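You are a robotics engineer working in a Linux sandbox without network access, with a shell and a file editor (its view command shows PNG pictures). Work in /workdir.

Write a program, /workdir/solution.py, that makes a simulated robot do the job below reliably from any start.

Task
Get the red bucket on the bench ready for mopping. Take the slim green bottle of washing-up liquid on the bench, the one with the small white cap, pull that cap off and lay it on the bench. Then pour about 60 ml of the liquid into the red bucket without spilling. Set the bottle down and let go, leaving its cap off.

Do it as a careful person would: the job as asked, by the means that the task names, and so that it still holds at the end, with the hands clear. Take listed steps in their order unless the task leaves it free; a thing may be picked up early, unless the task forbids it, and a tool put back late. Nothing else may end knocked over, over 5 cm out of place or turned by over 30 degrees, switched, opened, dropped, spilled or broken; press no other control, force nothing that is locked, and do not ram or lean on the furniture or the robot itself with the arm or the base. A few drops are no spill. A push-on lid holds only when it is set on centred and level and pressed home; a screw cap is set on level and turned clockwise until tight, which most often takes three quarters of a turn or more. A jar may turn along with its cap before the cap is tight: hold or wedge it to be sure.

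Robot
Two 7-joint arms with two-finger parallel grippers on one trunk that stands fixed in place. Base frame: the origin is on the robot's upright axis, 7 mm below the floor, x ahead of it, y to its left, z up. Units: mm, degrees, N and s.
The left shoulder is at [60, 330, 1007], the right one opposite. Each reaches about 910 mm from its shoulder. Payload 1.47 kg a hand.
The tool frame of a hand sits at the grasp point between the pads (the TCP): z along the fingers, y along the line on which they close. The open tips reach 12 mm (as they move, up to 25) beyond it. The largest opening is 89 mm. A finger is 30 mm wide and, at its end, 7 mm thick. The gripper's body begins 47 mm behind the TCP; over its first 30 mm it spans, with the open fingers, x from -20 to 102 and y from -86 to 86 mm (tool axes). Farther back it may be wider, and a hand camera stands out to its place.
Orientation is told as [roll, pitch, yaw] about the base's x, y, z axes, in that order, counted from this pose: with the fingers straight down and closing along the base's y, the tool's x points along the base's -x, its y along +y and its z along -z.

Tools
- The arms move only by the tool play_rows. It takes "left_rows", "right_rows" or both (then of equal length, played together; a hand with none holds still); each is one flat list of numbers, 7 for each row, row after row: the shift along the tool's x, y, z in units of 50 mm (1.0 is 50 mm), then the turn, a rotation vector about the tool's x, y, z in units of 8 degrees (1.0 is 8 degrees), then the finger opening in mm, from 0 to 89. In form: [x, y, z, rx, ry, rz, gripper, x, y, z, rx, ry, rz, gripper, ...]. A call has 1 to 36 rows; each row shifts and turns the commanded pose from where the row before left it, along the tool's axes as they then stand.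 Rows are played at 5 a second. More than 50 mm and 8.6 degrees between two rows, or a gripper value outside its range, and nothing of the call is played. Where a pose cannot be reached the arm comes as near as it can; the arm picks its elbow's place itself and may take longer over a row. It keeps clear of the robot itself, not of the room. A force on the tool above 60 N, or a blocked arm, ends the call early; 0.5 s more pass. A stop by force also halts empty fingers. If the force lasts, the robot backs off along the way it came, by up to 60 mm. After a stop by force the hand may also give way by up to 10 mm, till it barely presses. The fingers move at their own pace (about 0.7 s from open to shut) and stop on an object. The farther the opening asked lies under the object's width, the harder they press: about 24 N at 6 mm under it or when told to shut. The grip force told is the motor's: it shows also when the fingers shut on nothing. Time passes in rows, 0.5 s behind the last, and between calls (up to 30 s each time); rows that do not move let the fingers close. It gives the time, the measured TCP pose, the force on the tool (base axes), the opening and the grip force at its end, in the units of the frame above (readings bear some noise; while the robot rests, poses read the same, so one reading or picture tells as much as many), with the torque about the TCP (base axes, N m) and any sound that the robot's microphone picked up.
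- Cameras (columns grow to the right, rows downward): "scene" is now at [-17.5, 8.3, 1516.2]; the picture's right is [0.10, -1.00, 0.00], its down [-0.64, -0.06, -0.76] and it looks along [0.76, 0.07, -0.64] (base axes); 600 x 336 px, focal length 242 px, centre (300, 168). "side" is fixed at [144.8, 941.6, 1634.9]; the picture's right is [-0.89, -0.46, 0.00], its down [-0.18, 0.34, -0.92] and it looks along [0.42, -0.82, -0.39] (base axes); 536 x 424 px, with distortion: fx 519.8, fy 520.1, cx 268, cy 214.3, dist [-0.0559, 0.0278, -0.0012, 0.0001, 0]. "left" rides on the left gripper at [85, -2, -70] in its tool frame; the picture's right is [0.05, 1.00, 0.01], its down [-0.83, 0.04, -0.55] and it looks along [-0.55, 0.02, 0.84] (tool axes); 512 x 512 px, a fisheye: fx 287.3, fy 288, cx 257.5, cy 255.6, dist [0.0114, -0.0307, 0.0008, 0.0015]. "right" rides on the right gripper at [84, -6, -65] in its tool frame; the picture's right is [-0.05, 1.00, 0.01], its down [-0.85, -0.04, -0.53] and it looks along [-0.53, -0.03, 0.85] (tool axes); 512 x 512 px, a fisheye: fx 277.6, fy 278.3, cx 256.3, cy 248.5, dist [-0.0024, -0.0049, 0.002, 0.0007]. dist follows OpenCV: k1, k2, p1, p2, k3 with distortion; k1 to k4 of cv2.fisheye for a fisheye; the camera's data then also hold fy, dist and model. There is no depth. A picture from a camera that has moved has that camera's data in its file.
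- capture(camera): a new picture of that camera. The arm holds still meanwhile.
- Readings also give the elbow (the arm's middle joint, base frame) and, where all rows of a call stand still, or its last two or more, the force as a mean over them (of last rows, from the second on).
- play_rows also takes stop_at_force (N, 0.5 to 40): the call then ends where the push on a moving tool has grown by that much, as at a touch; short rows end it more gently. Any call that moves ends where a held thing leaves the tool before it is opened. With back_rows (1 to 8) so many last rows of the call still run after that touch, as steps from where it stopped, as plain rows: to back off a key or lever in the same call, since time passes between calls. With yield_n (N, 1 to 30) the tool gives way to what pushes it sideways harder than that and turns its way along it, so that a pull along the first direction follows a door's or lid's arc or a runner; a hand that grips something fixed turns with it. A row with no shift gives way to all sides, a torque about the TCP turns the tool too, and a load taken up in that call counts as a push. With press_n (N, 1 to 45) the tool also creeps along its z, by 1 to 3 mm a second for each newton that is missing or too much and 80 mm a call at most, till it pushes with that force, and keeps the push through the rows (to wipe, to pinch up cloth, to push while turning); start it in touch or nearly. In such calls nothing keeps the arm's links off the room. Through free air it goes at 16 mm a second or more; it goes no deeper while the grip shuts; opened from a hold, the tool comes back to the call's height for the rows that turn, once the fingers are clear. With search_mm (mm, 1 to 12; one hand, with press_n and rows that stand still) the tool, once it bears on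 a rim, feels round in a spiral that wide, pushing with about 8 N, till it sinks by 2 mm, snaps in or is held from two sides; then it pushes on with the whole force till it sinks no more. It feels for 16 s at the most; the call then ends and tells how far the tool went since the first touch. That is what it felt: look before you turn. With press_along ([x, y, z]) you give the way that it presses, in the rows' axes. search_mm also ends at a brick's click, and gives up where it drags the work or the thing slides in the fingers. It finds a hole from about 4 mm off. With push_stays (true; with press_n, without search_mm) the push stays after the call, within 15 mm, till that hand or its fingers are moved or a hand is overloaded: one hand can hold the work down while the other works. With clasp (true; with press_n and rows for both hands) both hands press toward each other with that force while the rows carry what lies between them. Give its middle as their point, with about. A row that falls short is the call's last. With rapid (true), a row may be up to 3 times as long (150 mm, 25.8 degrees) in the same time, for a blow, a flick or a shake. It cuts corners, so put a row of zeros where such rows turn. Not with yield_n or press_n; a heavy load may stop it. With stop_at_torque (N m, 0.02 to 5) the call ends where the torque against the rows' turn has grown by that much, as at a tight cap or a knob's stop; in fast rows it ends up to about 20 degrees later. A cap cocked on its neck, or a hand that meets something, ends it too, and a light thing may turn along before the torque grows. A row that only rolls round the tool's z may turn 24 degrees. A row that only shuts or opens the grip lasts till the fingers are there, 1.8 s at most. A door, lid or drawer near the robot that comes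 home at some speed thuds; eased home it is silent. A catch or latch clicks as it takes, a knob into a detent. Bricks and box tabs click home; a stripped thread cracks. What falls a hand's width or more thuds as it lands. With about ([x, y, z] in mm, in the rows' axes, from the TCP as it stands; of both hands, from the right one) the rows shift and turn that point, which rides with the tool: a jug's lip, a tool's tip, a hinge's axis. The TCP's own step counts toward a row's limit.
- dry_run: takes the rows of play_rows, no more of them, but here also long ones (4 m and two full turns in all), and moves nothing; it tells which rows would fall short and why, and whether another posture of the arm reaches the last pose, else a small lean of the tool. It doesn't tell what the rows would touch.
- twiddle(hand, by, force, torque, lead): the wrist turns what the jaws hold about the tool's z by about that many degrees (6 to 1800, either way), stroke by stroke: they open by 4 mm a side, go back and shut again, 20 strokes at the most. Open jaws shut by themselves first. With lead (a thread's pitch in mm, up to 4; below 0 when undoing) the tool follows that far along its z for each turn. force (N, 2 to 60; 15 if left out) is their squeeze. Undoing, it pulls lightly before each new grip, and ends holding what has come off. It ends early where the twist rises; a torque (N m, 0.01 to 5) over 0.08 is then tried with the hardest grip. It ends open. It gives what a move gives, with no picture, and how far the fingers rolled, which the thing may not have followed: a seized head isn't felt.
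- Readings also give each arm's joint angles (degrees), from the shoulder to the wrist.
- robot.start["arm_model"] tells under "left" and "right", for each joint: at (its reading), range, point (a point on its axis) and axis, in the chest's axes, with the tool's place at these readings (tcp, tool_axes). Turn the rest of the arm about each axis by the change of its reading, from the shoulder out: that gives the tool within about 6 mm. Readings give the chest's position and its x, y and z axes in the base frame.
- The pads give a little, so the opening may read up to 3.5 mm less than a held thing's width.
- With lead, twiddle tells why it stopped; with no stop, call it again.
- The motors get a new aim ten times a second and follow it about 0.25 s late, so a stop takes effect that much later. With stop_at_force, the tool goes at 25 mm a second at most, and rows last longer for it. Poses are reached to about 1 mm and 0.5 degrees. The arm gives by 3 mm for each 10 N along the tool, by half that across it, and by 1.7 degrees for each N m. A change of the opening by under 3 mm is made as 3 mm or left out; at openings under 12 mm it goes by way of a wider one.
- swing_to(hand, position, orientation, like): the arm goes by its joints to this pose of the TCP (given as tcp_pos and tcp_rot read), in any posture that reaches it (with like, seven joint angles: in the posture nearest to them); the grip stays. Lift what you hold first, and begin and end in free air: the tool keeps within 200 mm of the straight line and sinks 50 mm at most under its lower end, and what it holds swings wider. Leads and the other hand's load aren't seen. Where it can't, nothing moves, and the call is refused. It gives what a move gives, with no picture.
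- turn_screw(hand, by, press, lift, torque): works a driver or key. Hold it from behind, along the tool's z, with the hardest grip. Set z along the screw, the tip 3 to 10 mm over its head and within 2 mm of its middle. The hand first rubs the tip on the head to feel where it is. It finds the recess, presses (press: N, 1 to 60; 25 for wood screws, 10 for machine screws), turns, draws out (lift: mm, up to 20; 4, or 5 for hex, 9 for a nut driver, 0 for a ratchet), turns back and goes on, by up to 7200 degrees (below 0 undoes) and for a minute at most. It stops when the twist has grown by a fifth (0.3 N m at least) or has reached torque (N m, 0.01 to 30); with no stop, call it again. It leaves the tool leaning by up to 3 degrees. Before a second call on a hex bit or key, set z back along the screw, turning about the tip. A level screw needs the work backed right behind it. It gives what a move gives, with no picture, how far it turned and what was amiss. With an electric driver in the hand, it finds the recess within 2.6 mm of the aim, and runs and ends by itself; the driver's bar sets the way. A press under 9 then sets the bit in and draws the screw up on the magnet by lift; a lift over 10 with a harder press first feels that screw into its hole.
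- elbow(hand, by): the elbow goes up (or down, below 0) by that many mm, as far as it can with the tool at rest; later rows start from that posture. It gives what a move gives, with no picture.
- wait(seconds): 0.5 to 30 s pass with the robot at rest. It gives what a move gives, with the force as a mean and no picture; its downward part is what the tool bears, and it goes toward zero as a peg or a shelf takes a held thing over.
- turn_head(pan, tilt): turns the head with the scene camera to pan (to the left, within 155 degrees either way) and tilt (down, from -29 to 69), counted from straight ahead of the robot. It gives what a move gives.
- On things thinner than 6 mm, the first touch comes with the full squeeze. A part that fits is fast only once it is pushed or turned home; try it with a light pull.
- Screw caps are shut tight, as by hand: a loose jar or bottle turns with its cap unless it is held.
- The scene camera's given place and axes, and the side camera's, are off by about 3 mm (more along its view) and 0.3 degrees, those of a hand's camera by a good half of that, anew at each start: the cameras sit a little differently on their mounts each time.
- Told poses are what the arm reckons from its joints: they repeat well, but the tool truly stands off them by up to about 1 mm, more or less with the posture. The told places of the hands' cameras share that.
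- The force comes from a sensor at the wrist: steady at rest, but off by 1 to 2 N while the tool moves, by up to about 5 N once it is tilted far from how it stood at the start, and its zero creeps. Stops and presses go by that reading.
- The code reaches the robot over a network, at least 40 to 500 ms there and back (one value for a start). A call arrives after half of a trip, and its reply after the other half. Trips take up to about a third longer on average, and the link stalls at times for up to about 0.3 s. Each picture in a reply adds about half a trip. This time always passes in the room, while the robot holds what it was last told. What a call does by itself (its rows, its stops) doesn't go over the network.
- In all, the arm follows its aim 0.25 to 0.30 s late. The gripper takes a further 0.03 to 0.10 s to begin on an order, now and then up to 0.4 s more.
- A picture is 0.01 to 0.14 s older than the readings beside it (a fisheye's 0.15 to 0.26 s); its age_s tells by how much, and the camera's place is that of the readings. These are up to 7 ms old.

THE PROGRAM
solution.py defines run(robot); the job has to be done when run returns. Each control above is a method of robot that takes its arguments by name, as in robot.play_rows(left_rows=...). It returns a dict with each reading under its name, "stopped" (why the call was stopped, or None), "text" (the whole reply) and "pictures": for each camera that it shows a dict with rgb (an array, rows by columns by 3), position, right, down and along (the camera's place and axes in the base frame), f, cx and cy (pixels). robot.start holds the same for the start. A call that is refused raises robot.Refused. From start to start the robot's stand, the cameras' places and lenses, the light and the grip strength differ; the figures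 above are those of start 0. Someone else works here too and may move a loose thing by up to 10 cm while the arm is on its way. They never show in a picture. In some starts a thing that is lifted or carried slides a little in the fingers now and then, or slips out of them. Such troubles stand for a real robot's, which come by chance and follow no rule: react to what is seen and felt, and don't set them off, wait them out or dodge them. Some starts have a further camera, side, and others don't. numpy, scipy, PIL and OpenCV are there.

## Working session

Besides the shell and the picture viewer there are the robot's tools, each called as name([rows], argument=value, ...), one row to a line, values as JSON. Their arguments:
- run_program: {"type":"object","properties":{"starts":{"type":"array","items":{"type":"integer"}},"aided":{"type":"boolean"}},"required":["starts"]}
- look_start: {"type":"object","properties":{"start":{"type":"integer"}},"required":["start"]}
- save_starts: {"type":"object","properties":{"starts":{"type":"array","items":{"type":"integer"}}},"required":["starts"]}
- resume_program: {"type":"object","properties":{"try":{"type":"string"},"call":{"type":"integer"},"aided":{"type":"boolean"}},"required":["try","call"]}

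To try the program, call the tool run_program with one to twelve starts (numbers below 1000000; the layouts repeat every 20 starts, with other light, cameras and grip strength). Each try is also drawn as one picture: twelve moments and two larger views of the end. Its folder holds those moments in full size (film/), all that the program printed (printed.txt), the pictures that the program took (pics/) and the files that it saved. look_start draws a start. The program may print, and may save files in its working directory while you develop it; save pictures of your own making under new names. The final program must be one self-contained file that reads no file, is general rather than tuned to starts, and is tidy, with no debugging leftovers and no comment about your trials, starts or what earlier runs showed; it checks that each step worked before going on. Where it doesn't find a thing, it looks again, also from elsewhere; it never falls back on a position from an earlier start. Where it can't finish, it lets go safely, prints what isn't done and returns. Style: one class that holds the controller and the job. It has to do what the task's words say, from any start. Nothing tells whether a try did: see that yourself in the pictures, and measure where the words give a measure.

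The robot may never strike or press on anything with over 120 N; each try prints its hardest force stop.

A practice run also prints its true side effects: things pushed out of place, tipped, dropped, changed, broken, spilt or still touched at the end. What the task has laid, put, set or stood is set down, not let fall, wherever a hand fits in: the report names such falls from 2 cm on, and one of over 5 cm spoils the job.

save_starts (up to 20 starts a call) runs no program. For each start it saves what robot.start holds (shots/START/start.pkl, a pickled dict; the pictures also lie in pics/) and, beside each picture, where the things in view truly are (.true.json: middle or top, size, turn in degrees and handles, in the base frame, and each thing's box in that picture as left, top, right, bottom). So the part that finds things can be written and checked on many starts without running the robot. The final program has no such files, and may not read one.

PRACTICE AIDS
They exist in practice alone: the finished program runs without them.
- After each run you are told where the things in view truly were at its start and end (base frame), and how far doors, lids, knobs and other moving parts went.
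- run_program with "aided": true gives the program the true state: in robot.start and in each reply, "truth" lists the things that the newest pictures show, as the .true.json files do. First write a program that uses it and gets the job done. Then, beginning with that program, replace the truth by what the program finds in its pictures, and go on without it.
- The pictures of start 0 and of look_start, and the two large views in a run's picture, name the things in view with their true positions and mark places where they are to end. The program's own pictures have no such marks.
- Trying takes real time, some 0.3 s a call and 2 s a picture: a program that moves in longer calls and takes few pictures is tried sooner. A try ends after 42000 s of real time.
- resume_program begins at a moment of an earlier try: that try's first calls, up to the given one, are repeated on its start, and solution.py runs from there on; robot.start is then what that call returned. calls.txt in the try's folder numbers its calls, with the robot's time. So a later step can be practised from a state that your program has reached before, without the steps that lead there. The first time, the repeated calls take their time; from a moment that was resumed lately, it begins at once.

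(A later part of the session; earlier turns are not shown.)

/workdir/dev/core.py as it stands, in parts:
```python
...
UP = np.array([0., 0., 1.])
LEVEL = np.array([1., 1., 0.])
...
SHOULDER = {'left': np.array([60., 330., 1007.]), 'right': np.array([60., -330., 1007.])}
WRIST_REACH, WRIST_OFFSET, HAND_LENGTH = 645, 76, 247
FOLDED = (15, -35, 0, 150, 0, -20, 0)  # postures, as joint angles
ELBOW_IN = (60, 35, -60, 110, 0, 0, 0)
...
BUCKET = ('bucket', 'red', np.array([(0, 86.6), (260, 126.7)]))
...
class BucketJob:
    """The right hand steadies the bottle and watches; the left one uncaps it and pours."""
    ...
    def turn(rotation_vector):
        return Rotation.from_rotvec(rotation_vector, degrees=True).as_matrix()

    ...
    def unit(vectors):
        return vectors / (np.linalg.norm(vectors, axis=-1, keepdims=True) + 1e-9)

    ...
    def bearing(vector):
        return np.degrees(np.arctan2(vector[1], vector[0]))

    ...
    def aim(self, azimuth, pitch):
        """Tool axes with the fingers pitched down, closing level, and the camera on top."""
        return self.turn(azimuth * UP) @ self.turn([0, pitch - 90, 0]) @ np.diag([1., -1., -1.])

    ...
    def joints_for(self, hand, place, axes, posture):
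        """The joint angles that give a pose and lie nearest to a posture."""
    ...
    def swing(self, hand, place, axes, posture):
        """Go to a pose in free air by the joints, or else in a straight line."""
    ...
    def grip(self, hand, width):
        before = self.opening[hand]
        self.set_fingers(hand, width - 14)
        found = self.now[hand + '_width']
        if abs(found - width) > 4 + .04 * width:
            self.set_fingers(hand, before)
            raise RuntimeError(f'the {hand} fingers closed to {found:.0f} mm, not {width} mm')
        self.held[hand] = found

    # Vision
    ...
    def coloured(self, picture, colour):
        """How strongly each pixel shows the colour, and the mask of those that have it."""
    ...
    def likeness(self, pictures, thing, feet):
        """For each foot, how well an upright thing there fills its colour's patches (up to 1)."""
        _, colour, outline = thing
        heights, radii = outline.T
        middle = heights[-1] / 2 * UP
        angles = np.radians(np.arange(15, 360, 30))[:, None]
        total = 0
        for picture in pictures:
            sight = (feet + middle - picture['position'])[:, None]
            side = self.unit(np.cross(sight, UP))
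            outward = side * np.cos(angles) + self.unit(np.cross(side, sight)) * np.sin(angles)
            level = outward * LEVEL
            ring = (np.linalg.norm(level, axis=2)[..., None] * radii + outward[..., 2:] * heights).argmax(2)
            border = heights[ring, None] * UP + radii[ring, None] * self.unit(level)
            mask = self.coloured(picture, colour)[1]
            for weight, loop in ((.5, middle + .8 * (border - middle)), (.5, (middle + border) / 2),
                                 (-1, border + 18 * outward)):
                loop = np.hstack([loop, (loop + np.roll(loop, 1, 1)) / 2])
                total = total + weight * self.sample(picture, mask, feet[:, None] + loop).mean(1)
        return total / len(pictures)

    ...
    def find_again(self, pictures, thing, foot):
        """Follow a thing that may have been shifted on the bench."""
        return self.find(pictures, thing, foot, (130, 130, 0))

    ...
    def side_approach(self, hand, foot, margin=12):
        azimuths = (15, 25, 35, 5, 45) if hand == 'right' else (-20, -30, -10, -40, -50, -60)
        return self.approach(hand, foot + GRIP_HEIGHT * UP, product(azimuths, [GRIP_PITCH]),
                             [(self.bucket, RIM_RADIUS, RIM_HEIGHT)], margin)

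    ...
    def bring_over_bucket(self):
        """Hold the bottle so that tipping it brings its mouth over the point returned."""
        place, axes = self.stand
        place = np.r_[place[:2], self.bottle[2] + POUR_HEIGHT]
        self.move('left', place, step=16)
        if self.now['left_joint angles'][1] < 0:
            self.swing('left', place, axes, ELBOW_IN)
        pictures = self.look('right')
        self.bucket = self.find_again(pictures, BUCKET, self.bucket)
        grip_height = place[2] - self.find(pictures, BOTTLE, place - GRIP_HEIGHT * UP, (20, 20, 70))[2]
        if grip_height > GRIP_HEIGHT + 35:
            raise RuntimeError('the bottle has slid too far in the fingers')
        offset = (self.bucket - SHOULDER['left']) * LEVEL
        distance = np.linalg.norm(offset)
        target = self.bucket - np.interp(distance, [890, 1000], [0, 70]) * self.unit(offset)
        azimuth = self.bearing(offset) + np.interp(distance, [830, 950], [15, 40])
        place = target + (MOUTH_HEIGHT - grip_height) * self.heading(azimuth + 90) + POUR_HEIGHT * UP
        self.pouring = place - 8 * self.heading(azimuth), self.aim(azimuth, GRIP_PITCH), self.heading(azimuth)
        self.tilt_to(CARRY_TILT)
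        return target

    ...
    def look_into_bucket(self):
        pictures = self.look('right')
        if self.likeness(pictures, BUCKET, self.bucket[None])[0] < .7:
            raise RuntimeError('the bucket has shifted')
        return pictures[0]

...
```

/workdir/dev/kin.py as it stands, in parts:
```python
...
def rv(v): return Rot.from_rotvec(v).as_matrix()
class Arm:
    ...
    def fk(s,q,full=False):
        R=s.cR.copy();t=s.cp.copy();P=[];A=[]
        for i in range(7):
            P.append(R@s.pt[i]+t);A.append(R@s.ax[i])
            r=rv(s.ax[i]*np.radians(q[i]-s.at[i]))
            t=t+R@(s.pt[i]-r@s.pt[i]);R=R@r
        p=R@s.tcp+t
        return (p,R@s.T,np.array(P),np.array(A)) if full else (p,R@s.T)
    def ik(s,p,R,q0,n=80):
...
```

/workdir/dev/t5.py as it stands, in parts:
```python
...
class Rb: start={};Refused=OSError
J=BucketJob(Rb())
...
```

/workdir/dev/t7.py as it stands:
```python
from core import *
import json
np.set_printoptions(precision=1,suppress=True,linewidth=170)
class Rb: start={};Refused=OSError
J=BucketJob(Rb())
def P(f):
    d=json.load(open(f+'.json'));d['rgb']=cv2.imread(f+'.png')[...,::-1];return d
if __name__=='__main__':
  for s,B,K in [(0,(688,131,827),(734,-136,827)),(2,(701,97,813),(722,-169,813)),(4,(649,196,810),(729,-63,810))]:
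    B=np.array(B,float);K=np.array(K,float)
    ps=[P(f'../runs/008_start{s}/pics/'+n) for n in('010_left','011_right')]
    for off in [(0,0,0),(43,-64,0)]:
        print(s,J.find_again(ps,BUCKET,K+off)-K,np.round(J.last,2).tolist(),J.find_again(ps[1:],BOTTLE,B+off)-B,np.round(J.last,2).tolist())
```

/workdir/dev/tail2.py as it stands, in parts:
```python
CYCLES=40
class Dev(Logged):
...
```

```bash
cd /workdir/dev; python3 - <<'E'
import re
s=open('core.py').read()
s=s.replace("FOLDED = (15, -35, 0, 150, 0, -20, 0)  # postures, as joint angles","ELBOW_UP = (10, 0, 0, 150, 0, -20, 0)  # postures, as joint angles").replace("FOLDED","ELBOW_UP")
s=s.replace("        self.held[hand] = found\n","        self.held[hand] = width\n")
s=s.replace("""        if self.now['left_joint angles'][1] < 0:
            self.swing('left', place, axes, ELBOW_IN)
""","")
old=s[s.index("            level = outward * LEVEL\n"):s.index("            mask = self.coloured(picture, colour)[1]\n")]
new="""            rims = heights[:, None] * UP + radii[:, None] * self.unit(outward * LEVEL)[:, :, None]
            ring = (self.unit(sight[:, None] + rims - middle) * outward[:, :, None]).sum(3).argmax(2)
            border = np.take_along_axis(rims, ring[..., None, None], 2)[:, :, 0]
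"""
s=s.replace(old,new)
open('core.py','w').write(s)
E
cat > t15.py <<'E'
from t7 import *
import kin,pickle,glob
Rb.start=pickle.load(open('../shots/0/start.pkl','rb'));J=BucketJob(Rb());A=kin.Arm(Rb.start,'left');hd=J.heading
np.set_printoptions(precision=0,suppress=True,linewidth=250)
def rows(q,p,R,n=25):
    p0,R0=A.fk(q);w=Rotation.from_matrix(R0.T@R).as_rotvec()
    for u in np.linspace(0,1,n)[1:]:q,e=A.ik(p0+(p-p0)*u,R0@kin.rv(w*u),q)
    return q,e
def truth(s):
    T={}
    for f in glob.glob(f'../shots/{s}/pics/*.true.json'):
        d=json.load(open(f));d=d if isinstance(d,list) else d.get('things',d)
        for t in d:T[t['name']]=t
    return T
if __name__=='__main__':
    T=truth(0);print(list(T));print(list(T.values())[0])
    for f in('061','256','259'):
        p=P(f'../runs/013_start7/pics/{f}_right');K=np.array([722.5,-82,813.8])
        print(J.likeness([p],BUCKET,K+np.array([[0,0,0],[15,0,0],[30,0,0],[0,60,0]])).round(2).tolist(),[J.find_again([p],BUCKET,K+o)-K for o in([0,0,0],[50,-60,0],[-25,10,0])])
E
python3 t15.py; cat t5.py | head -30
```

```text
['washing-up liquid', 'bucket']
{'name': 'washing-up liquid', 'centre': [688.0, 131.0, 935.0], 'size': [66.0, 66.0, 216.0], 'yaw': 5.0, 'tilt': 0, 'foot_top_z': [827.0, 1043.0], 'box': [225, 291, 258, 364]}
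[0.9599999785423279, 0.8500000238418579, 0.6800000071525574, 0.5600000023841858] [array([-0.,  0.,  0.]), array([-0., -0.,  0.]), array([-0.,  0.,  0.])]
[0.9599999785423279, 0.8600000143051147, 0.6499999761581421, 0.5699999928474426] [array([-0.,  0.,  0.]), array([-0.,  0.,  0.]), array([-0.,  0.,  0.])]
[0.9900000095367432, 0.8199999928474426, 0.6499999761581421, 0.5] [array([-0., -0.,  0.]), array([-0., -0.,  0.]), array([-0., -0.,  0.])]
from core import *
import pickle,glob,time
import lib
np.set_printoptions(precision=1,suppress=True,linewidth=170)
class Rb: start={};Refused=OSError
J=BucketJob(Rb())
print(abs(J.aim(23,17)-lib.aim(23,17)).max())
def tr(S,k,n):
    t=S[k][1][n];return np.array([*t['centre'][:2],t['foot_top_z'][0]])
for f in sorted(glob.glob('../runs/006*/S.pkl')):
    S=pickle.load(open(f,'rb'))
    ks=[('survey',c) for c in ['scene','left','right']];P=[S[k][0] for k in ks]
    t=time.time()
    K=J.find(P,BUCKET,np.array([700.,0,820]),(300,540,120),20);a=J.last;t1=time.time()
    B=J.find(P,BOTTLE,np.array([700.,0,K[2]]),(300,540,0));b=J.last;t2=time.time()
    B2=J.find([S['pre','right'][0],S['pre','left'][0]],BOTTLE,B,(130,130,0));c=J.last;t3=time.time()
    Bt=tr(S,ks[0],'washing-up liquid')
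    B3=J.find([S['pre2','left'][0]],BOTTLE,B,(130,130,0));d=J.last
    try:K2=J.find([S['held',c][0] for c in ('right','scene')],BUCKET,K,(130,130,0))
    except RuntimeError:K2=K*0
    e=J.last
    print(f[-13:-6],K-tr(S,ks[0],'bucket'),B-Bt,B2-Bt,B3-tr(S,('pre2','left'),'washing-up liquid'),K2-tr(S,ks[0],'bucket'),' '.join('%d/%.2f'%x for x in (a,b,c,d,e)),'%.1f %.1f %.1f'%(t1-t,t2-t1,t3-t2))
```

```bash
cd /workdir/dev; cat > t16.py <<'E'
from t15 import *
import sys
print('check',rows([46,-32,-41,154,-14,-25,-10],np.array([582,245.5,975]),J.aim(-20,12)),rows([38,4,-34,117,-41,-24,38],*A.fk([76,40,-67,95,4,-13,-12])))
L=[]
for s in range(20):
    T=truth(s);f=lambda t:np.array([*t['centre'][:2],t['foot_top_z'][0]]);L.append((f(T['washing-up liquid']),f(T['bucket'])))
L+=[(np.array([580,230,820.]),np.array([730,-60,820.])),(np.array([650,310,820.]),np.array([730,-60,820.])),(np.array([570,120,820.]),np.array([730,-160,820.])),(np.array([790,150,820.]),np.array([730,-160,820.]))]
for B,K in L:
    J.bottle,J.bucket=B,K;ax=J.side_approach('left',B,6)
    if ax is None:print(B,K,'none');continue
    ah=J.unit(ax[:,2]*LEVEL)
    q0=np.array(J.joints_for('left',B-140*ah+330*UP,ax,ELBOW_UP))
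    q1,e=rows(q0,B-100*ah+155*UP,ax);q2,e=rows(q1,B+85*UP,ax)
    out=[]
    for a in(ax,J.aim(-50,12)):
        q3,e=rows(q2,B+380*UP,a)
        off=(K-SHOULDER['left'])*LEVEL;d=np.linalg.norm(off);tg=K-np.interp(d,[890,1000],[0,70])*J.unit(off);az=J.bearing(off)+np.interp(d,[830,950],[15,40])
        pl=tg+131*hd(az+90)+380*UP-8*hd(az)
        q4,e=rows(q3,pl,J.turn(hd(az)*45)@J.aim(az,12));q5,e=rows(q4,pl,J.turn(hd(az)*100)@J.aim(az,12));out+=[q3[:2],q5,round(e)]
    print(B[:2],K[:2],q0[:2],q2[:2],*out)
E
python3 t16.py
```

```text
check (array([ 123.,  -31., -119.,  153.,  -13.,  -60.,  -24.]), np.float64(0.0013545942911982597)) (array([ 76.,  40., -67.,  95.,   2., -13., -10.]), np.float64(0.0006379497400137467))
[688. 131.] [ 734. -136.] [ 16. -19.] [16. 41.] [9. 4.] [ 71.  54. -71.  85.  14. -18. -63.] 0 [-7. 27.] [  65.   56.  -79.   54. -144.  -10.  100.] 0
[680. 109.] [ 698. -188.] [ 17. -17.] [17. 43.] [16.  4.] [ 74.  54. -63.  83.  29. -20. -81.] 0 [-8. 25.] [ 76.  66. -94.  82. -36. -21.   4.] 0
[701.  97.] [ 722. -169.] [ 16. -13.] [17. 45.] [17.  8.] [ 72.  57. -70.  82.  17. -18. -64.] 0 [-9. 30.] [  60.   39.  -48.   68. -118.    9.   47.] 0
[675. 213.] [754. -33.] [  0. -19.] [ 4. 39.] [-5.  2.] [ 69.  47. -66.  95.  24. -24. -80.] 0 [-12.  27.] [ 71.  65. -98.  93. -34. -26.   1.] 0
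[649. 196.] [729. -63.] [  1. -24.] [ 4. 39.] [-2. -3.] [  51.   34.  -27.   90.   46.  -36. -124.] 0 [-14.  20.] [ 77.  57. -84. 100.  -4. -25. -40.] 0
[741. 144.] [ 777. -100.] [13. -9.] [15. 45.] [-3. 13.] [ 66.  60. -85.  78. -27. -14. -13.] 0 [-3. 52.] [  39.   70. -129.   14. -101.  -35.  119.] 0
[697. 214.] [749. -63.] [  2. -14.] [ 7. 43.] [-4.  6.] [ 72.  54. -75.  94.   9. -23. -57.] 0 [-10.  32.] [ 72.  66. -97.  91. -31. -25.  -1.] 0
[691. 159.] [726. -84.] [ 12. -17.] [13. 42.] [4. 4.] [ 74.  49. -68.  96.  21. -25. -75.] 0 [-8. 28.] [ 76.  65. -95.  95. -27. -25.  -7.] 0
[672. 127.] [ 755. -117.] [ 16. -20.] [16. 41.] [12.  2.] [ 67.  55. -66.  82.  25. -18. -75.] 0 [-8. 23.] [  27.   29.   -1.   74. -126.   25.   29.] 0
[683. 156.] [745. -79.] [ 12. -18.] [13. 42.] [6. 3.] [ 70.  51. -67.  92.  22. -23. -75.] 0 [-8. 26.] [ 72.  66. -96.  90. -31. -24.  -1.] 0
[712. 124.] [ 769. -119.] [ 15. -12.] [16. 45.] [9. 9.] [ 68.  61. -78.  81.   5. -14. -45.] 0 [-7. 33.] [  40.   71. -127.   12. -108.  -34.  125.] 0
[679.  20.] [ 732. -232.] [ 20. -10.] [22. 46.] [37. 12.] [  48.   64.  -10.   24.   96.  -36. -172.] 58 [-15.  30.] [  55.   84. -141.   37.  -90.  -37.  112.] 47
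[708. 143.] [ 738. -105.] [ 13. -13.] [15. 45.] [6. 8.] [ 73.  55. -75.  91.   8. -21. -54.] 0 [-7. 32.] [  18.   25.   10.   81. -131.   29.   30.] 0
[690.  50.] [ 697. -218.] [ 19. -11.] [20. 47.] [29. 11.] [ 75.  61. -70.  77.  36. -14. -80.] 0 [-14.  30.] [  49.   72. -127.   13. -108.  -34.  125.] 0
[663. 124.] [ 710. -155.] [ 16. -23.] [16. 39.] [14. -0.] [ 71.  49. -57.  83.  39. -22. -96.] 0 [-8. 21.] [ 74.  67. -99.  81. -45. -23.  16.] 0
[728.  50.] [ 721. -193.] [16. -6.] [18. 48.] [31. 16.] [ 74.  60. -76.  78.  12. -11. -54.] 0 [-41.  65.] [   6.   37.   43.   72. -131.   40.    9.] 0
[658. 210.] [714. -50.] [ -1. -23.] [ 2. 38.] [-5. -2.] [  48.   29.  -21.   95.   45.  -39. -128.] 0 [-14.  22.] [ 80.  53. -85. 104.  -4. -26. -43.] 0
[676. 124.] [ 712. -175.] [ 16. -21.] [16. 40.] [12.  2.] [ 72.  54. -66.  82.  26. -18. -77.] 0 [-8. 24.] [  50.   32.  -29.   71. -120.   16.   36.] 0
[726.  31.] [ 718. -218.] [19. -4.] [20. 50.] [36. 18.] [ 75.  66. -80.  75.  19.  -6. -55.] 0 [-39.  62.] [  13.   38.   36.   70. -127.   42.    9.] 0
[691. 143.] [ 708. -127.] [ 14. -17.] [14. 43.] [7. 5.] [ 75.  50. -67.  93.  22. -23. -75.] 0 [-7. 28.] [ 78.  65. -96.  91. -30. -24.  -3.] 0
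[580. 230.] [730. -60.] [-22. -36.] [-12.  34.] [-13. -16.] [-103.  -56.   95.   99.   -6.  -24.  -39.] 0 [-29.   8.] [ 72.  45. -65.  97.  25. -26. -83.] 0
[650. 310.] [730. -60.] [-19. -15.] [-9. 38.] [-15.   1.] [  61.   37.  -43.   92.   43.  -31. -113.] 0 [-20.  28.] [ 77.  56. -86.  99.  -9. -24. -35.] 0
[570. 120.] [ 730. -160.] [ 31. -43.] [39. 35.] [ 36. -16.] [  33.   48.   16.   56.   58.  -40. -167.] 0 [23.  2.] [ 71.  64. -92.  77. -41. -18.   8.] 0
[790. 150.] [ 730. -160.] [5. 1.] [11. 52.] [-9. 24.] [ 72.  62. -88.  80. -30. -17.  -7.] 0 [ 2. 52.] [  39.   68. -127.    2. -109.  -34.  129.] 0
```

```bash
cd /workdir/dev; cat > t17.py <<'E'
from t15 import *
from multiprocessing import Pool
def one(a):
    B,K=np.array([*a[0],820.]),np.array([*a[1],820.])
    J.bottle,J.bucket=B,K;ax=J.side_approach('left',B,6)
    ah=J.unit(ax[:,2]*LEVEL)
    q0=np.array(J.joints_for('left',B-140*ah+330*UP,ax,ELBOW_UP))
    q1,e=rows(q0,B-100*ah+155*UP,ax);q2,e=rows(q1,B+85*UP,ax);q3,e=rows(q2,B+380*UP,ax)
    off=(K-SHOULDER['left'])*LEVEL;d=np.linalg.norm(off);s=f'{B[:2]} {K[:2]} d={d:.0f}'
    for sh in(0,25):
      s+=f'\n  sh{sh} '
      for o in(-5,5,15,25,35,45):
        tg=K-sh*J.unit(off);az=J.bearing(off)+o
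        pl=tg+131*hd(az+90)+380*UP-8*hd(az)
        q4,e4=rows(q3,pl,J.turn(hd(az)*45)@J.aim(az,12),15);q5,e=rows(q4,pl,J.turn(hd(az)*105)@J.aim(az,12),12)
        s+=f' {o}:'+('%d,%d,%d,%d'%tuple(q5[3:]) if max(e,e4)<2 else 'X%.0f'%max(e,e4)).ljust(17)
    return s
C=[((679,20),(732,-232)),((690,50),(697,-218)),((726,31),(718,-218)),((741,144),(777,-100)),((658,210),(714,-50)),((679,20),(760,-260)),((679,20),(732,-310)),((679,20),(810,-232)),((658,210),(630,-50)),((570,120),(730,-160))]
with Pool(8) as p:print('\n'.join(p.map(one,C)))
E
nproc; time python3 t17.py
```

```text
2
[679.  20.] [ 732. -232.] d=876
  sh0  -5:X9                5:49,14,-14,-85     15:59,38,-8,-83      25:X59               35:X97               45:X116             
  sh25  -5:48,-17,-18,-84    5:63,13,-21,-89     15:69,40,-14,-93     25:X37               35:X78               45:X96              
[690.  50.] [ 697. -218.] d=840
  sh0  -5:53,-22,-22,-71    5:69,5,-23,-77      15:76,28,-16,-81     25:80,38,-2,-71      35:X59               45:X91              
  sh25  -5:67,-19,-28,-73    5:79,6,-27,-83      15:83,31,-21,-90     25:87,42,-6,-78      35:X59               45:X77              
[726.  31.] [ 718. -218.] d=856
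  sh0  -5:41,-25,-16,-74    5:62,1,-20,-68      15:72,14,-13,-62     25:77,19,-1,-53      35:77,18,13,-44      45:72,14,29,-38     
  sh25  -5:59,-20,-24,-74    5:73,2,-25,-74      15:81,16,-18,-68     25:85,21,-5,-57      35:85,19,9,-47       45:81,15,26,-40     
[741. 144.] [ 777. -100.] d=836
  sh0  -5:42,-37,-28,-10    5:68,-22,-25,-24    15:79,-19,-17,-22    25:84,-16,-5,-22     35:84,-13,9,-23      45:80,-11,26,-24    
  sh25  -5:63,-28,-33,-35    5:79,-17,-29,-33    15:88,-13,-21,-29    25:92,-11,-8,-27     35:92,-9,6,-26       45:88,-8,23,-25     
[658. 210.] [714. -50.] d=756
  sh0  -5:87,-21,-39,-60    5:97,4,-35,-84      15:95,43,-39,-130    25:84,59,-56,-159    35:72,66,-68,-172    45:103,14,17,-43    
  sh25  -5:95,-19,-41,-69    5:104,9,-38,-97     15:101,41,-45,-136   25:92,55,-60,-158    35:81,58,-76,-172    45:110,6,15,-38     
[679.  20.] [ 760. -260.] d=915
  sh0  -5:X50               5:X26               15:12,-12,14,-39     25:X91               35:X137              45:X151             
  sh25  -5:X25               5:34,16,-7,-81      15:52,37,-3,-76      25:X73               35:X121              45:X127             
[679.  20.] [ 732. -310.] d=928
  sh0  -5:X62               5:X39               15:X18               25:X105              35:X145              45:X157             
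  sh25  -5:X37               5:X13               15:43,37,0,-70       25:X82               35:X128              45:X142             
[679.  20.] [ 810. -232.] d=937
  sh0  -5:X71               5:X48               15:X26               25:X12               35:X150              45:X162             
  sh25  -5:X46               5:X22               15:34,34,4,-63       25:X91               35:X134              45:X148             
[658. 210.] [630. -50.] d=685
  sh0  -5:109,-15,-43,-86   5:114,14,-44,-114   15:112,39,-52,-140   25:105,51,-68,-159   35:124,9,-5,-47      45:120,-4,12,-32    
  sh25  -5:115,-14,-44,-91   5:120,15,-46,-117   15:118,39,-55,-141   25:129,15,-23,-63    35:129,0,-6,-39      45:125,-10,11,-28   
[570. 120.] [ 730. -160.] d=830
  sh0  -5:52,-32,-28,-32    5:73,4,-25,-77      15:X3                25:X35               35:X44               45:X86              
  sh25  -5:67,-27,-34,-41    5:82,6,-29,-83      15:76,52,-35,-141    25:62,68,-49,-169    35:X54               45:X65              
real	0m7.578s
user	0m14.341s
sys	0m0.121s
```

```bash
cd /workdir/dev; python3 - <<'E'
s=open('core.py').read()
s=s.replace("""        target = self.bucket - np.interp(distance, [890, 1000], [0, 70]) * self.unit(offset)
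        azimuth = self.bearing(offset) + np.interp(distance, [830, 950], [15, 40])
""","""        target = self.bucket - np.interp(distance, [870, 960], [0, 65]) * self.unit(offset)
        azimuth = self.bearing(offset) + np.interp(distance, [760, 900], [5, 15])
""")
s=s.replace("""        if self.likeness(pictures, BUCKET, self.bucket[None])[0] < .7:
""","""        if np.linalg.norm(self.find_again(pictures, BUCKET, self.bucket) - self.bucket) > 10:
""")
s=s.replace("GRIP_HEIGHT + 35:","GRIP_HEIGHT + 45:")
open('core.py','w').write(s)
E
cat core.py log.py tail2.py > ../solution.py; sed -i 's/CYCLES=40/CYCLES=0/' ../solution.py
```

```text
(no output)
```

run_program(starts=[3,11,7,16])

```text
start 3: the program ran to its end; ended at 216 s after 107 calls; force stops 0; side effects: none; picture: runs/014_start3/film.png
truly, at the start (base frame, mm): washing-up liquid middle [675.0, 213.0, 930.0], turned -8.0 degrees; bucket middle [754.0, -33.0, 952.0], turned 15.0 degrees
truly, at the end (base frame, mm): washing-up liquid middle [675.0, 213.0, 930.0], turned 4.0 degrees; bucket middle [754.0, -33.0, 952.0], turned 15.0 degrees; red bucket bail middle [727.0, 65.0, 965.0], turned to -0.0 degrees (shut 0.0, open 264.0); washing-up liquid cap middle [653.0, 372.0, 830.0], turned -11.0 degrees
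truly, parts that move: red bucket bail turns from 0 (shut) to 264 (open) degrees: -0 at the start, -0 to -0 on the way, -0 at the end; top bench drawer slides from 0 (shut) to 475 (open) mm: 0 at the start, 0 to 0 on the way, 0 at the end; second bench drawer slides from 0 (shut) to 475 (open) mm: 0 at the start, 0 to 0 on the way, 0 at the end; spray bottle trigger turns from 0 (shut) to 20 (open) degrees: -0 at the start, -0 to -0 on the way, -0 at the end
Poured about 61 ml.
cap 2.84 88:2 90:10 91:19 92:35 92:44 93:54 92:54 94:61

start 11: the program ran to its end; ended at 248 s after 120 calls; force stops 0; side effects: none; picture: runs/014_start11/film.png
truly, at the start (base frame, mm): washing-up liquid middle [679.0, 20.0, 928.0], turned -11.0 degrees; bucket middle [732.0, -232.0, 950.0], turned -10.0 degrees
truly, at the end (base frame, mm): washing-up liquid middle [678.0, 20.0, 928.0], turned -11.0 degrees; bucket middle [732.0, -232.0, 950.0], turned -10.0 degrees; red bucket bail middle [750.0, -133.0, 963.0], turned to -0.0 degrees (shut 0.0, open 264.0); washing-up liquid cap middle [654.0, 184.0, 828.0], turned -10.0 degrees
truly, parts that move: red bucket bail turns from 0 (shut) to 264 (open) degrees: -0 at the start, -0 to -0 on the way, -0 at the end; top bench drawer slides from 0 (shut) to 475 (open) mm: 0 at the start, 0 to 0 on the way, 0 at the end; second bench drawer slides from 0 (shut) to 475 (open) mm: 0 at the start, 0 to 0 on the way, 0 at the end; spray bottle trigger turns from 0 (shut) to 20 (open) degrees: -0 at the start, -0 to -0 on the way, -0 at the end
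Trouble: no upright bottle in view
Poured about 67 ml.
cap 2.67 88:4 90:12 91:25 91:37 92:46 92:56 91:56 93:56 95:67

start 7: the program ran to its end; ended at 235 s after 112 calls; force stops 0; side effects: none; picture: runs/014_start7/film.png
truly, at the start (base frame, mm): washing-up liquid middle [691.0, 159.0, 922.0], turned 10.0 degrees; bucket middle [726.0, -84.0, 944.0], turned 6.0 degrees
truly, at the end (base frame, mm): washing-up liquid middle [695.0, 159.0, 922.0], turned 6.0 degrees; bucket middle [726.0, -84.0, 944.0], turned 6.0 degrees; red bucket bail middle [715.0, 16.0, 957.0], turned to -0.0 degrees (shut 0.0, open 264.0); washing-up liquid cap middle [664.0, 322.0, 822.0], turned 3.0 degrees
truly, parts that move: red bucket bail turns from 0 (shut) to 264 (open) degrees: -0 at the start, -0 to -0 on the way, -0 at the end; top bench drawer slides from 0 (shut) to 475 (open) mm: 0 at the start, 0 to 0 on the way, 0 at the end; second bench drawer slides from 0 (shut) to 475 (open) mm: 0 at the start, 0 to 0 on the way, 0 at the end; spray bottle trigger turns from 0 (shut) to 20 (open) degrees: -0 at the start, -0 to -0 on the way, -0 at the end
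Poured about 62 ml.
cap 3.38 88:4 90:15 90:27 91:42 91:50 90:50 93:50 95:54 95:54 97:62

start 16: the program ran to its end; ended at 261 s after 116 calls; force stops 0; side effects: none; picture: runs/014_start16/film.png
truly, at the start (base frame, mm): washing-up liquid middle [658.0, 210.0, 929.0], turned 16.0 degrees; bucket middle [714.0, -50.0, 952.0], turned 19.0 degrees
truly, at the end (base frame, mm): washing-up liquid middle [658.0, 210.0, 929.0], turned 16.0 degrees; bucket middle [714.0, -50.0, 952.0], turned 19.0 degrees; red bucket bail middle [681.0, 46.0, 964.0], turned to -0.0 degrees (shut 0.0, open 264.0); washing-up liquid cap middle [633.0, 374.0, 829.0], turned 16.0 degrees; scrubbing brush middle [745.0, 274.0, 863.0], turned 141.0 degrees
truly, parts that move: red bucket bail turns from 0 (shut) to 264 (open) degrees: -0 at the start, -0 to -0 on the way, -0 at the end; top bench drawer slides from 0 (shut) to 475 (open) mm: 0 at the start, 0 to 0 on the way, 0 at the end; second bench drawer slides from 0 (shut) to 475 (open) mm: 0 at the start, 0 to 0 on the way, 0 at the end; spray bottle trigger turns from 0 (shut) to 20 (open) degrees: -0 at the start, -0 to -0 on the way, -0 at the end
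Poured about 59 ml.
cap 3.37 92:3 94:13 95:26 95:37 95:46 95:49 96:49 98:59
```

View /workdir/runs/014_start16/film.png

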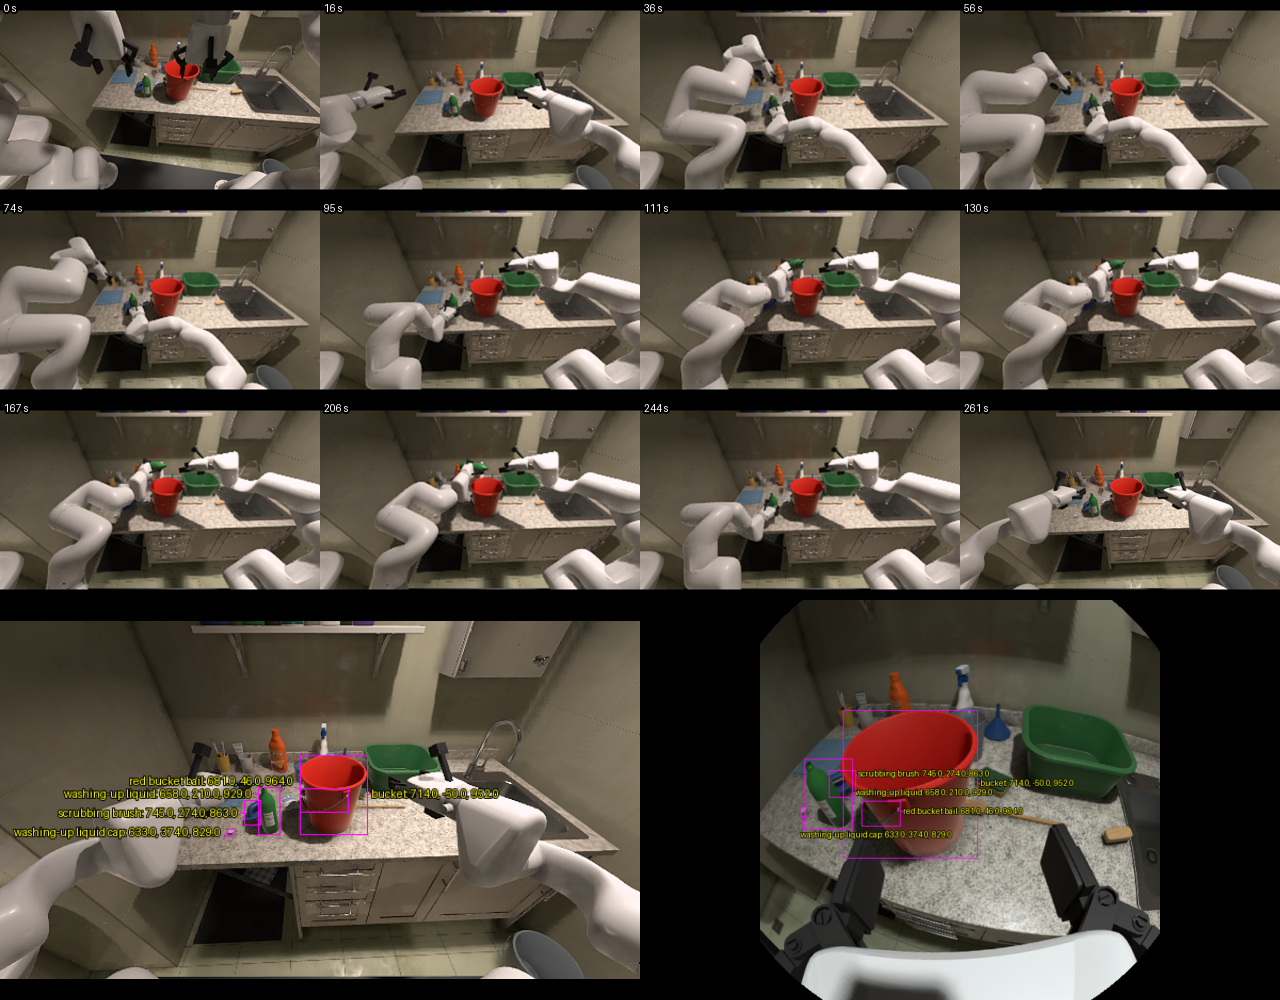

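```bash
cd /workdir; cut -c1-190 runs/014_start16/log.txt; grep -B6 -A6 "found bottle None" runs/014_start11/log.txt | cut -c1-190
```

```text
1 3.5 attempt/survey/swing r [ 469.4 -230.1 1199.6] [ 0.1  0.3 -0.2] 88.8 [ 25 -49 -13 160  -6  -7  -4]  
2 7.2 attempt/survey/swing l [ 470.   230.4 1199.4] [ 0.8 -0.8 -0.3] 88.8 [ 25 -49 -13 160  -7  -8  -4]  
3 8.5 attempt/survey l [ 470.1  230.2 1199.8] [ 0.7 -0.8 -0.2] 88.8 [ 25 -49 -13 160  -7  -7  -4]  
4 8.5 attempt/survey/look left
5 8.5 attempt/survey/look right
6 8.5 attempt/survey/look scene
   found bucket [715.3 -48.6 822. ] [615.02, 0.94]
   found bottle [656.8 209.9 822. ] [236.16, 0.65]
7 15.7 attempt/uncap/swing l [ 476.8  440.  1191.9] [ 0.6 -0.7  0.1] 88.8 [-23 -37 -11 141  76  54 -98]  
8 18.3 uncap/face_bottle/swing r [ 529.6  151.2 1151.8] [-0.4  0.7  0.3] 88.8 [ 18  34  63  96  61 -60 -74]  
9 18.3 uncap/face_bottle/look right
10 18.3 uncap/face_bottle/look left
   found bucket [718.4 -56.1 822. ] [433.39, 0.67]
   found bottle [688.1 218.5 822. ] [135.71, 0.53]
11 22.4 uncap/face_bottle/move r [606.5 161.2 976.3] [ 0.1 -0.1  0. ] 88.8 [ 11  56  55 102  23 -55 -55]  
12 22.4 uncap/face_bottle/look right
13 22.4 uncap/face_bottle/look left
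   found bucket [711.6 -43.2 822. ] [297.97, 0.5]
   found bottle [661.6 212.5 822. ] [313.41, 0.69]
14 25.1 uncap/face_bottle/move r [571.6 169.  978.1] [ 0.7 -0.6  0.3] 88.8 [ 22  57  53  96  36 -68 -58]  
15 25.1 uncap/face_bottle/look right
16 25.1 uncap/face_bottle/look left
   found bucket [719.4 -54.6 822. ] [438.08, 0.55]
   found bottle [658.9 210.8 822. ] [261.42, 0.58]
17 28.3 uncap/grasp_bottle/move r [599.4 185.  936.5] [-0.1  0.2 -0.1] 88.8 [ 26  64  49  87  32 -64 -57]  
18 28.3 uncap/grasp_bottle/look right
   found bottle [658.7 210.2 822. ] [237.46, 0.58]
19 31.0 uncap/grasp_bottle/move r [655.1 208.3 906.9] [-0.1  0.2 -0.2] 88.8 [ 33  74  43  65  32 -54 -60]  
20 32.4 grasp_bottle/grip/grip/set_fingers r [655.1 208.3 907.3] [0.  0.3 0. ] 65.5 [ 33  74  43  65  32 -54 -60]  
21 32.4 attempt/uncap/look left
22 35.7 uncap/pull_cap/swing l [ 651.4  212.8 1157.1] [ 0.1 -0.5  0.4] 88.8 [ 61  27 -73  74  34  81 -28]  
23 37.3 uncap/pull_cap/set_fingers l [ 651.4  213.1 1156.8] [ 0.  -0.7  0.2] 0.0 [ 61  27 -73  74  34  81 -28]  
24 39.1 uncap/pull_cap/move l [ 664.7  207.6 1085.4] [ 0.1 -0.3  0.2] 0.0 [ 63  28 -70  85  35  70 -30]  
25 42.4 uncap/pull_cap/feel_down/move l [ 664.6  208.1 1067.8] [-0.1 -0.4  1. ] 0.0 [ 64  29 -71  88  36  68 -31] stopped in row 12 (left hand): the force on the tool changed 
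26 43.4 uncap/pull_cap/feel_down/move l [ 664.6  208.1 1067.7] [ 0.1 -0.7  2.6] 0.0 [ 64  29 -71  88  36  67 -31]  
27 44.4 uncap/pull_cap/move l [ 664.2  208.4 1076.1] [ 0.3 -0.6  0.3] 0.0 [ 64  28 -71  86  36  69 -31]  
28 45.4 uncap/pull_cap/pinch_cap/move l [ 655.2  210.8 1084.9] [ 0.2 -0.8  0.2] 0.0 [ 67  26 -73  88  34  69 -30]  
29 46.8 uncap/pull_cap/pinch_cap/set_fingers l [ 655.6  211.8 1084.4] [ 0.2 -0.6  0.3] 55.9 [ 66  26 -72  88  34  69 -30]  
30 49.5 uncap/pull_cap/pinch_cap/move l [ 655.7  211.4 1049.8] [ 0.1 -0.2  0.5] 55.9 [ 67  26 -71  93  35  63 -32]  
31 51.0 pinch_cap/grip/grip/set_fingers l [ 655.8  211.1 1050.1] [-0.1 -1.2  0.4] 25.9 [ 67  26 -71  93  35  64 -32]  
32 54.0 uncap/pull_cap/move l [ 656.1  211.3 1082. ] [ 0.  -0.5  0.4] 25.9 [ 66  26 -72  88  35  68 -30]  ['heard: pop']
33 56.1 uncap/lay_cap/move l [ 628.5  372.1 1082.8] [ 0.4 -0.7  0.4] 25.9 [ 60  18 -78  96  30  68 -45]  
34 58.9 uncap/lay_cap/move l [629.5 373.1 872.1] [ 0.  -0.6  0.2] 25.9 [ 47  30 -59 115  53  44 -63]  
35 62.5 uncap/lay_cap/feel_down/move l [630.1 373.5 850. ] [ 0.1 -1.   1. ] 25.9 [ 45  32 -56 115  56  42 -66] stopped in row 14 (left hand): the force on the tool changed 
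36 63.5 uncap/lay_cap/feel_down/move l [630.1 373.5 849.9] [-0.3 -1.   2.8] 25.9 [ 45  32 -56 115  56  42 -66]  
37 64.7 uncap/lay_cap/set_fingers l [629.7 373.5 848.7] [ 0.2 -0.6  0.4] 46.1 [ 45  32 -56 115  56  42 -66]  
38 66.5 uncap/lay_cap/move l [629.2 371.8 890.5] [ 0.4 -0.4  0.3] 46.1 [ 49  28 -61 114  49  45 -61]  
39 67.9 uncap/lay_cap/move l [629.  372.7 950.9] [ 0.1 -0.9  0.3] 46.1 [ 62  26 -74 113  41  47 -38]  
40 67.9 uncap/lay_cap/look left
41 69.8 uncap/let_go/set_fingers l [629.1 372.3 950.8] [ 0.3 -0.5  0.3] 88.8 [ 62  26 -74 113  41  47 -38]  
42 72.4 uncap/let_go/withdraw/move l [ 629.3  373.  1152.4] [ 0.2 -0.6  0.2] 88.8 [ 62  21 -84  85  29  76 -28]  
43 73.6 uncap/let_go/set_fingers r [655.2 208.2 907.2] [ 0.3  0.1 -0.1] 88.8 [ 33  73  43  65  32 -54 -60]  
44 76.2 uncap/let_go/withdraw/move r [569.5 168.3 977.1] [ 0.2  0.  -0.3] 88.8 [ 23  55  51  97  37 -67 -56]  
45 78.4 uncap/let_go/withdraw/move r [ 568.8  168.6 1151.6] [0.1 0.4 0.1] 88.8 [ 24  39  56  84  62 -56 -80]  
46 81.2 attempt/dose/swing r [ 662.8 -151.1 1241.9] [ 0.1  0.2 -0.1] 88.8 [-71  35  98 100  22  32 -63]  
47 84.9 dose/face_bottle/swing l [ 527.2  257.5 1151.7] [ 0.7 -0.8 -0.3] 88.8 [  0 -23 -12 152 -54 -36  37]  
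48 84.9 dose/face_bottle/look left
49 84.9 dose/face_bottle/look right
   found bucket [713.9 -48.4 822. ] [960.12, 0.96]
   found bottle [657.  210.5 822. ] [129.28, 0.72]
50 88.8 dose/face_bottle/move l [562.7 244.3 976.2] [ 0.7 -1.   0.2] 88.8 [  0  15  -2 155 -23 -68   4]  
51 88.8 dose/face_bottle/look left
52 88.8 dose/face_bottle/look right
   found bucket [713.5 -48.3 822. ] [899.69, 0.96]
   found bottle [658.  210.8 822. ] [173.26, 0.62]
53 92.0 dose/lift_bottle/grasp_bottle/move l [596.5 233.9 937.6] [ 0.5 -1.   0.1] 88.8 [  1  26   0 147 -20 -71   2]  
54 92.0 dose/lift_bottle/grasp_bottle/look left
   found bottle [654.9 210.8 822. ] [164.98, 0.58]
55 94.7 dose/lift_bottle/grasp_bottle/move l [654.5 211.9 906.8] [ 0.9 -1.1  0.1] 88.8 [  3  37   1 133 -17 -68   2]  
56 96.1 grasp_bottle/grip/grip/set_fingers l [654.7 212.3 907.6] [ 1.2 -1.1  0.2] 65.5 [  3  37   1 133 -17 -68   2]  
57 98.3 dose/lift_bottle/move l [654.3 212.2 946.9] [ 0.6 -0.8 -2.7] 65.5 [  3  30   2 135 -18 -63   4]  
58 103.1 dose/bring_over_bucket/move l [ 655.7  210.2 1201.5] [ 0.4 -1.2 -2.9] 65.5 [ -4  -2   1 121 -57 -27  49]  
59 103.1 dose/bring_over_bucket/look right
   found bucket [713.3 -48.2 822. ] [1138.23, 0.92]
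   found bottle [ 659.3  220.2 1116.7] [330.94, 0.88]
60 108.2 dose/bring_over_bucket/tilt_to/move l [ 760.8   74.1 1202.9] [ 0.6 -1.2 -2.6] 65.5 [ 35  22 -17  98   5 -20 -44]  
61 110.5 pour/pour/tilt_to/move l [ 762.    73.7 1200.9] [ 0.4 -0.8 -2.5] 65.5 [ 44  25 -28  98   7 -24 -55]  
62 110.5 pour/pour/look_into_bucket/look right
   found bucket [713.2 -48.3 822. ] [1133.47, 0.92]
63 116.8 dose/pour/pour/dip l [ 761.6   74.  1201.3] [ 0.5 -0.8 -2.4] 65.5 [ 45  25 -28  98   7 -24 -55]  
64 116.8 pour/pour/look_into_bucket/look right
   found bucket [713.3 -48.3 822. ] [1138.34, 0.92]
65 123.1 dose/pour/pour/dip l [ 762.1   73.6 1201.1] [ 0.3 -0.9 -2.4] 65.5 [ 46  25 -30  98   7 -24 -56]  
66 123.1 pour/pour/look_into_bucket/look right
   found bucket [713.1 -48.3 822. ] [1133.52, 0.92]
67 129.4 dose/pour/pour/dip l [ 762.    74.  1201.3] [ 0.5 -1.  -2.4] 65.5 [ 47  25 -31  98   7 -24 -58]  
68 129.4 pour/pour/look_into_bucket/look right
   found bucket [713.2 -48.3 822. ] [1139.89, 0.92]
69 135.7 dose/pour/pour/dip l [ 761.6   74.4 1201.5] [ 0.6 -1.1 -2.7] 65.5 [ 48  26 -32  98   7 -25 -59]  
70 135.7 pour/pour/look_into_bucket/look right
   found bucket [713.3 -48.2 822. ] [1130.52, 0.92]
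71 142.0 dose/pour/pour/dip l [ 761.9   74.1 1201.4] [ 0.7 -1.  -2.5] 65.5 [ 48  26 -33  98   7 -25 -60]  
72 142.0 pour/pour/look_into_bucket/look right
   found bucket [713.1 -48.3 822. ] [1142.76, 0.92]
73 148.3 dose/pour/pour/dip l [ 762.2   73.9 1201.4] [ 0.5 -1.  -2.8] 65.5 [ 49  27 -34  98   7 -26 -62]  
74 148.3 pour/pour/look_into_bucket/look right
   found bucket [713.2 -48.2 822. ] [1142.9, 0.92]
75 154.6 dose/pour/pour/dip l [ 761.6   73.7 1201.7] [ 0.3 -0.9 -3. ] 65.5 [ 50  27 -36  98   7 -26 -63]  
76 154.6 pour/pour/look_into_bucket/look right
   found bucket [713.1 -48.3 822. ] [1130.43, 0.92]
77 160.9 dose/pour/pour/dip l [ 762.4   74.5 1201.2] [ 0.5 -0.9 -2.6] 65.5 [ 51  28 -37  98   7 -27 -64]  
78 160.9 pour/pour/look_into_bucket/look right
   found bucket [713.2 -48.3 822. ] [1139.8, 0.92]
79 167.2 dose/pour/pour/dip l [ 762.3   74.2 1201.4] [ 0.6 -1.1 -2.7] 65.5 [ 52  28 -38  98   6 -27 -65]  
80 167.2 pour/pour/look_into_bucket/look right
   found bucket [713.1 -48.4 822. ] [1136.51, 0.92]
81 173.5 dose/pour/pour/dip l [ 762.3   74.3 1201.5] [ 0.6 -0.8 -2.8] 65.5 [ 52  29 -39  98   6 -28 -66]  
82 173.5 pour/pour/look_into_bucket/look right
   found bucket [712.9 -48.3 822. ] [1139.62, 0.92]
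83 179.8 dose/pour/pour/dip l [ 761.6   74.2 1201.4] [ 0.7 -1.  -2.6] 65.5 [ 53  29 -40  98   6 -29 -67]  
84 179.8 pour/pour/look_into_bucket/look right
   found bucket [713.1 -48.4 822. ] [1133.5, 0.92]
85 186.1 dose/pour/pour/dip l [ 762.1   74.5 1201. ] [ 0.6 -0.9 -3. ] 65.5 [ 53  30 -41  98   6 -29 -68]  
86 186.1 pour/pour/look_into_bucket/look right
   found bucket [713.3 -48.2 822. ] [1133.65, 0.92]
   puddle 2.7900624 [ 2.4 11.9  0. ]
87 188.1 pour/pour/tilt_to/move l [ 758.9   60.7 1201.5] [ 0.5 -1.2 -3. ] 65.5 [ 56  30 -42  98   8 -28 -69]  
88 193.7 dose/pour/pour/dip l [ 758.8   60.8 1202. ] [ 0.6 -0.8 -2.8] 65.5 [ 56  31 -43  98   8 -29 -70]  
89 193.7 pour/pour/look_into_bucket/look right
   found bucket [713.1 -48.2 822. ] [1097.94, 0.92]
   puddle 12.689908 [-0.7  3.3  0. ]
90 200.0 dose/pour/pour/dip l [ 758.9   61.3 1202.4] [ 0.3 -1.  -2.5] 65.5 [ 56  31 -43  98   8 -29 -71]  
91 200.0 pour/pour/look_into_bucket/look right
   found bucket [713.3 -48.2 822. ] [1088.72, 0.92]
   puddle 26.129745 [-2.7 -1.6  0. ]
92 206.1 dose/pour/pour/dip l [ 758.9   61.1 1202.5] [ 0.5 -1.  -2.7] 65.5 [ 56  31 -43  98   8 -29 -71]  
93 206.1 pour/pour/look_into_bucket/look right
   found bucket [713.3 -48.2 822. ] [1087.2, 0.92]
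   puddle 36.993763 [-3.2 -2.9  0. ]
94 211.6 dose/pour/pour/dip l [ 759.    61.1 1202.9] [ 0.7 -0.8 -2.4] 65.5 [ 56  31 -44  98   8 -29 -71]  
95 211.6 pour/pour/look_into_bucket/look right
   found bucket [713.3 -48.2 822. ] [1085.64, 0.92]
   puddle 45.728985 [-2.9 -2.5  0. ]
96 216.7 dose/pour/pour/dip l [ 758.8   61.5 1202.7] [ 0.8 -1.  -2.2] 65.5 [ 57  31 -44  98   8 -29 -71]  
97 216.7 pour/pour/look_into_bucket/look right
   found bucket [713.4 -48.2 822. ] [1084.17, 0.92]
   puddle 49.47545 [-2.7 -2.3  0. ]
98 221.6 dose/pour/pour/dip l [ 758.1   60.7 1202.7] [ 0.7 -1.  -2.2] 65.5 [ 57  31 -44  98   8 -29 -71]  
99 221.6 pour/pour/look_into_bucket/look right
   found bucket [713.2 -48.2 822. ] [1080.88, 0.9]
   puddle 49.465374 [-2.8 -2.3  0. ]
100 226.5 dose/pour/pour/dip l [ 758.4   61.1 1202.7] [ 0.8 -0.8 -2.2] 65.5 [ 57  32 -45  98   7 -30 -72]  
101 226.5 pour/pour/look_into_bucket/look right
   found bucket [713.4 -48.3 822. ] [1074.96, 0.92]
   puddle 58.779602 [-3.  -2.8  0. ]
102 229.2 set_bottle_down/set_bottle_down/tilt_to/move l [ 759.    61.7 1202.2] [ 0.6 -0.9 -2.4] 65.5 [ 41  23 -22  97   8 -20 -44]  
103 232.4 let_go/set_bottle_down/set_bottle_down/move l [ 655.7  213.4 1201. ] [ 0.8 -1.2 -2.4] 65.5 [ -4  -2   0 120 -60 -28  51]  
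104 236.0 let_go/set_bottle_down/set_bottle_down/move l [655.  211.7 981.9] [ 0.9 -0.9 -2.2] 65.5 [  2  24   2 136 -20 -58   6]  
105 244.0 set_bottle_down/set_bottle_down/feel_down/move l [654.8 211.3 912.1] [ 0.8 -0.8 -2.1] 65.5 [  1  36   4 133 -17 -67   1]  
106 245.9 set_bottle_down/set_bottle_down/feel_down/move l [655.2 211.3 907.4] [ 0.5 -1.1 -0.1] 65.5 [  1  37   4 133 -17 -68   1] stopped in row 5 (left hand): the force on the tool changed
107 246.9 set_bottle_down/set_bottle_down/feel_down/move l [654.6 211.3 907.2] [ 0.7 -1.2  1.4] 65.5 [  1  37   4 133 -17 -68   1]  
108 248.1 let_go/set_bottle_down/set_bottle_down/set_fingers l [654.5 211.2 905.9] [ 0.7 -0.7 -0.1] 88.8 [  1  38   4 133 -17 -68   1]  
109 250.7 dose/let_go/withdraw/move l [565.5 244.6 975.9] [ 0.4 -1.  -0.1] 88.8 [ -3  15   1 154 -24 -68   4]  
110 253.1 dose/let_go/withdraw/move l [ 565.9  244.6 1152. ] [ 0.8 -1.1  0.1] 88.8 [ -3 -15  -5 145 -51 -37  37]  
111 256.4 attempt/survey/swing r [ 470.5 -230.1 1200. ] [ 0.1  0.3 -0.3] 88.8 [ 26 -49 -13 160  -4  -7  -6]  
112 258.4 attempt/survey/swing l [ 469.9  230.  1199.3] [ 0.7 -0.8 -0.2] 88.8 [ 26 -49 -15 160 -14  -7   1]  
113 259.6 attempt/survey l [ 470.2  230.  1199.5] [ 0.7 -0.8 -0.2] 88.8 [ 26 -49 -15 159 -14  -7   1]  
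114 259.6 attempt/survey/look left
115 259.6 attempt/survey/look right
116 259.6 attempt/survey/look scene
   found bucket [714.8 -48.3 822.2] [597.32, 0.94]
   found bottle [657.  210.1 822.2] [230.22, 0.64]
42 70.5 uncap/let_go/withdraw/move r [ 584.2   -3.5 1152.4] [-2.6 -1.3  1. ] 88.8 [-16  28  81 114  59 -60 -68]  
43 73.7 attempt/dose/swing r [ 675.8 -327.4 1241.6] [-3.3  0.3 -0.6] 88.8 [-78  35  85  86  31  56 -76]  
44 76.6 dose/face_bottle/swing l [ 548.3   69.9 1151.1] [ 0.  -0.2 -0.2] 88.8 [ 20 -10  19 141  34 -33 -22]  
45 76.6 dose/face_bottle/look left
46 76.6 dose/face_bottle/look right
   found bucket [ 731.5 -226.8  821.5] [836.72, 0.95]
   found bottle None [836.72, 0.95]
47 80.6 attempt/survey/swing r [ 470.1 -229.9 1200. ] [-2.6 -1.2  1.1] 88.8 [ 25 -49 -13 160  -7  -7  -3]  
48 82.4 attempt/survey/swing l [ 469.3  230.3 1199.7] [-0.2 -0.6 -0.3] 88.8 [ 26 -49 -12 160   1  -7 -10]  
49 83.5 attempt/survey l [ 469.6  230.1 1200. ] [-0.1 -0.3 -0.4] 88.8 [ 26 -49 -12 160   1  -7 -10]  
50 83.5 attempt/survey/look left
51 83.5 attempt/survey/look right
52 83.5 attempt/survey/look scene
```

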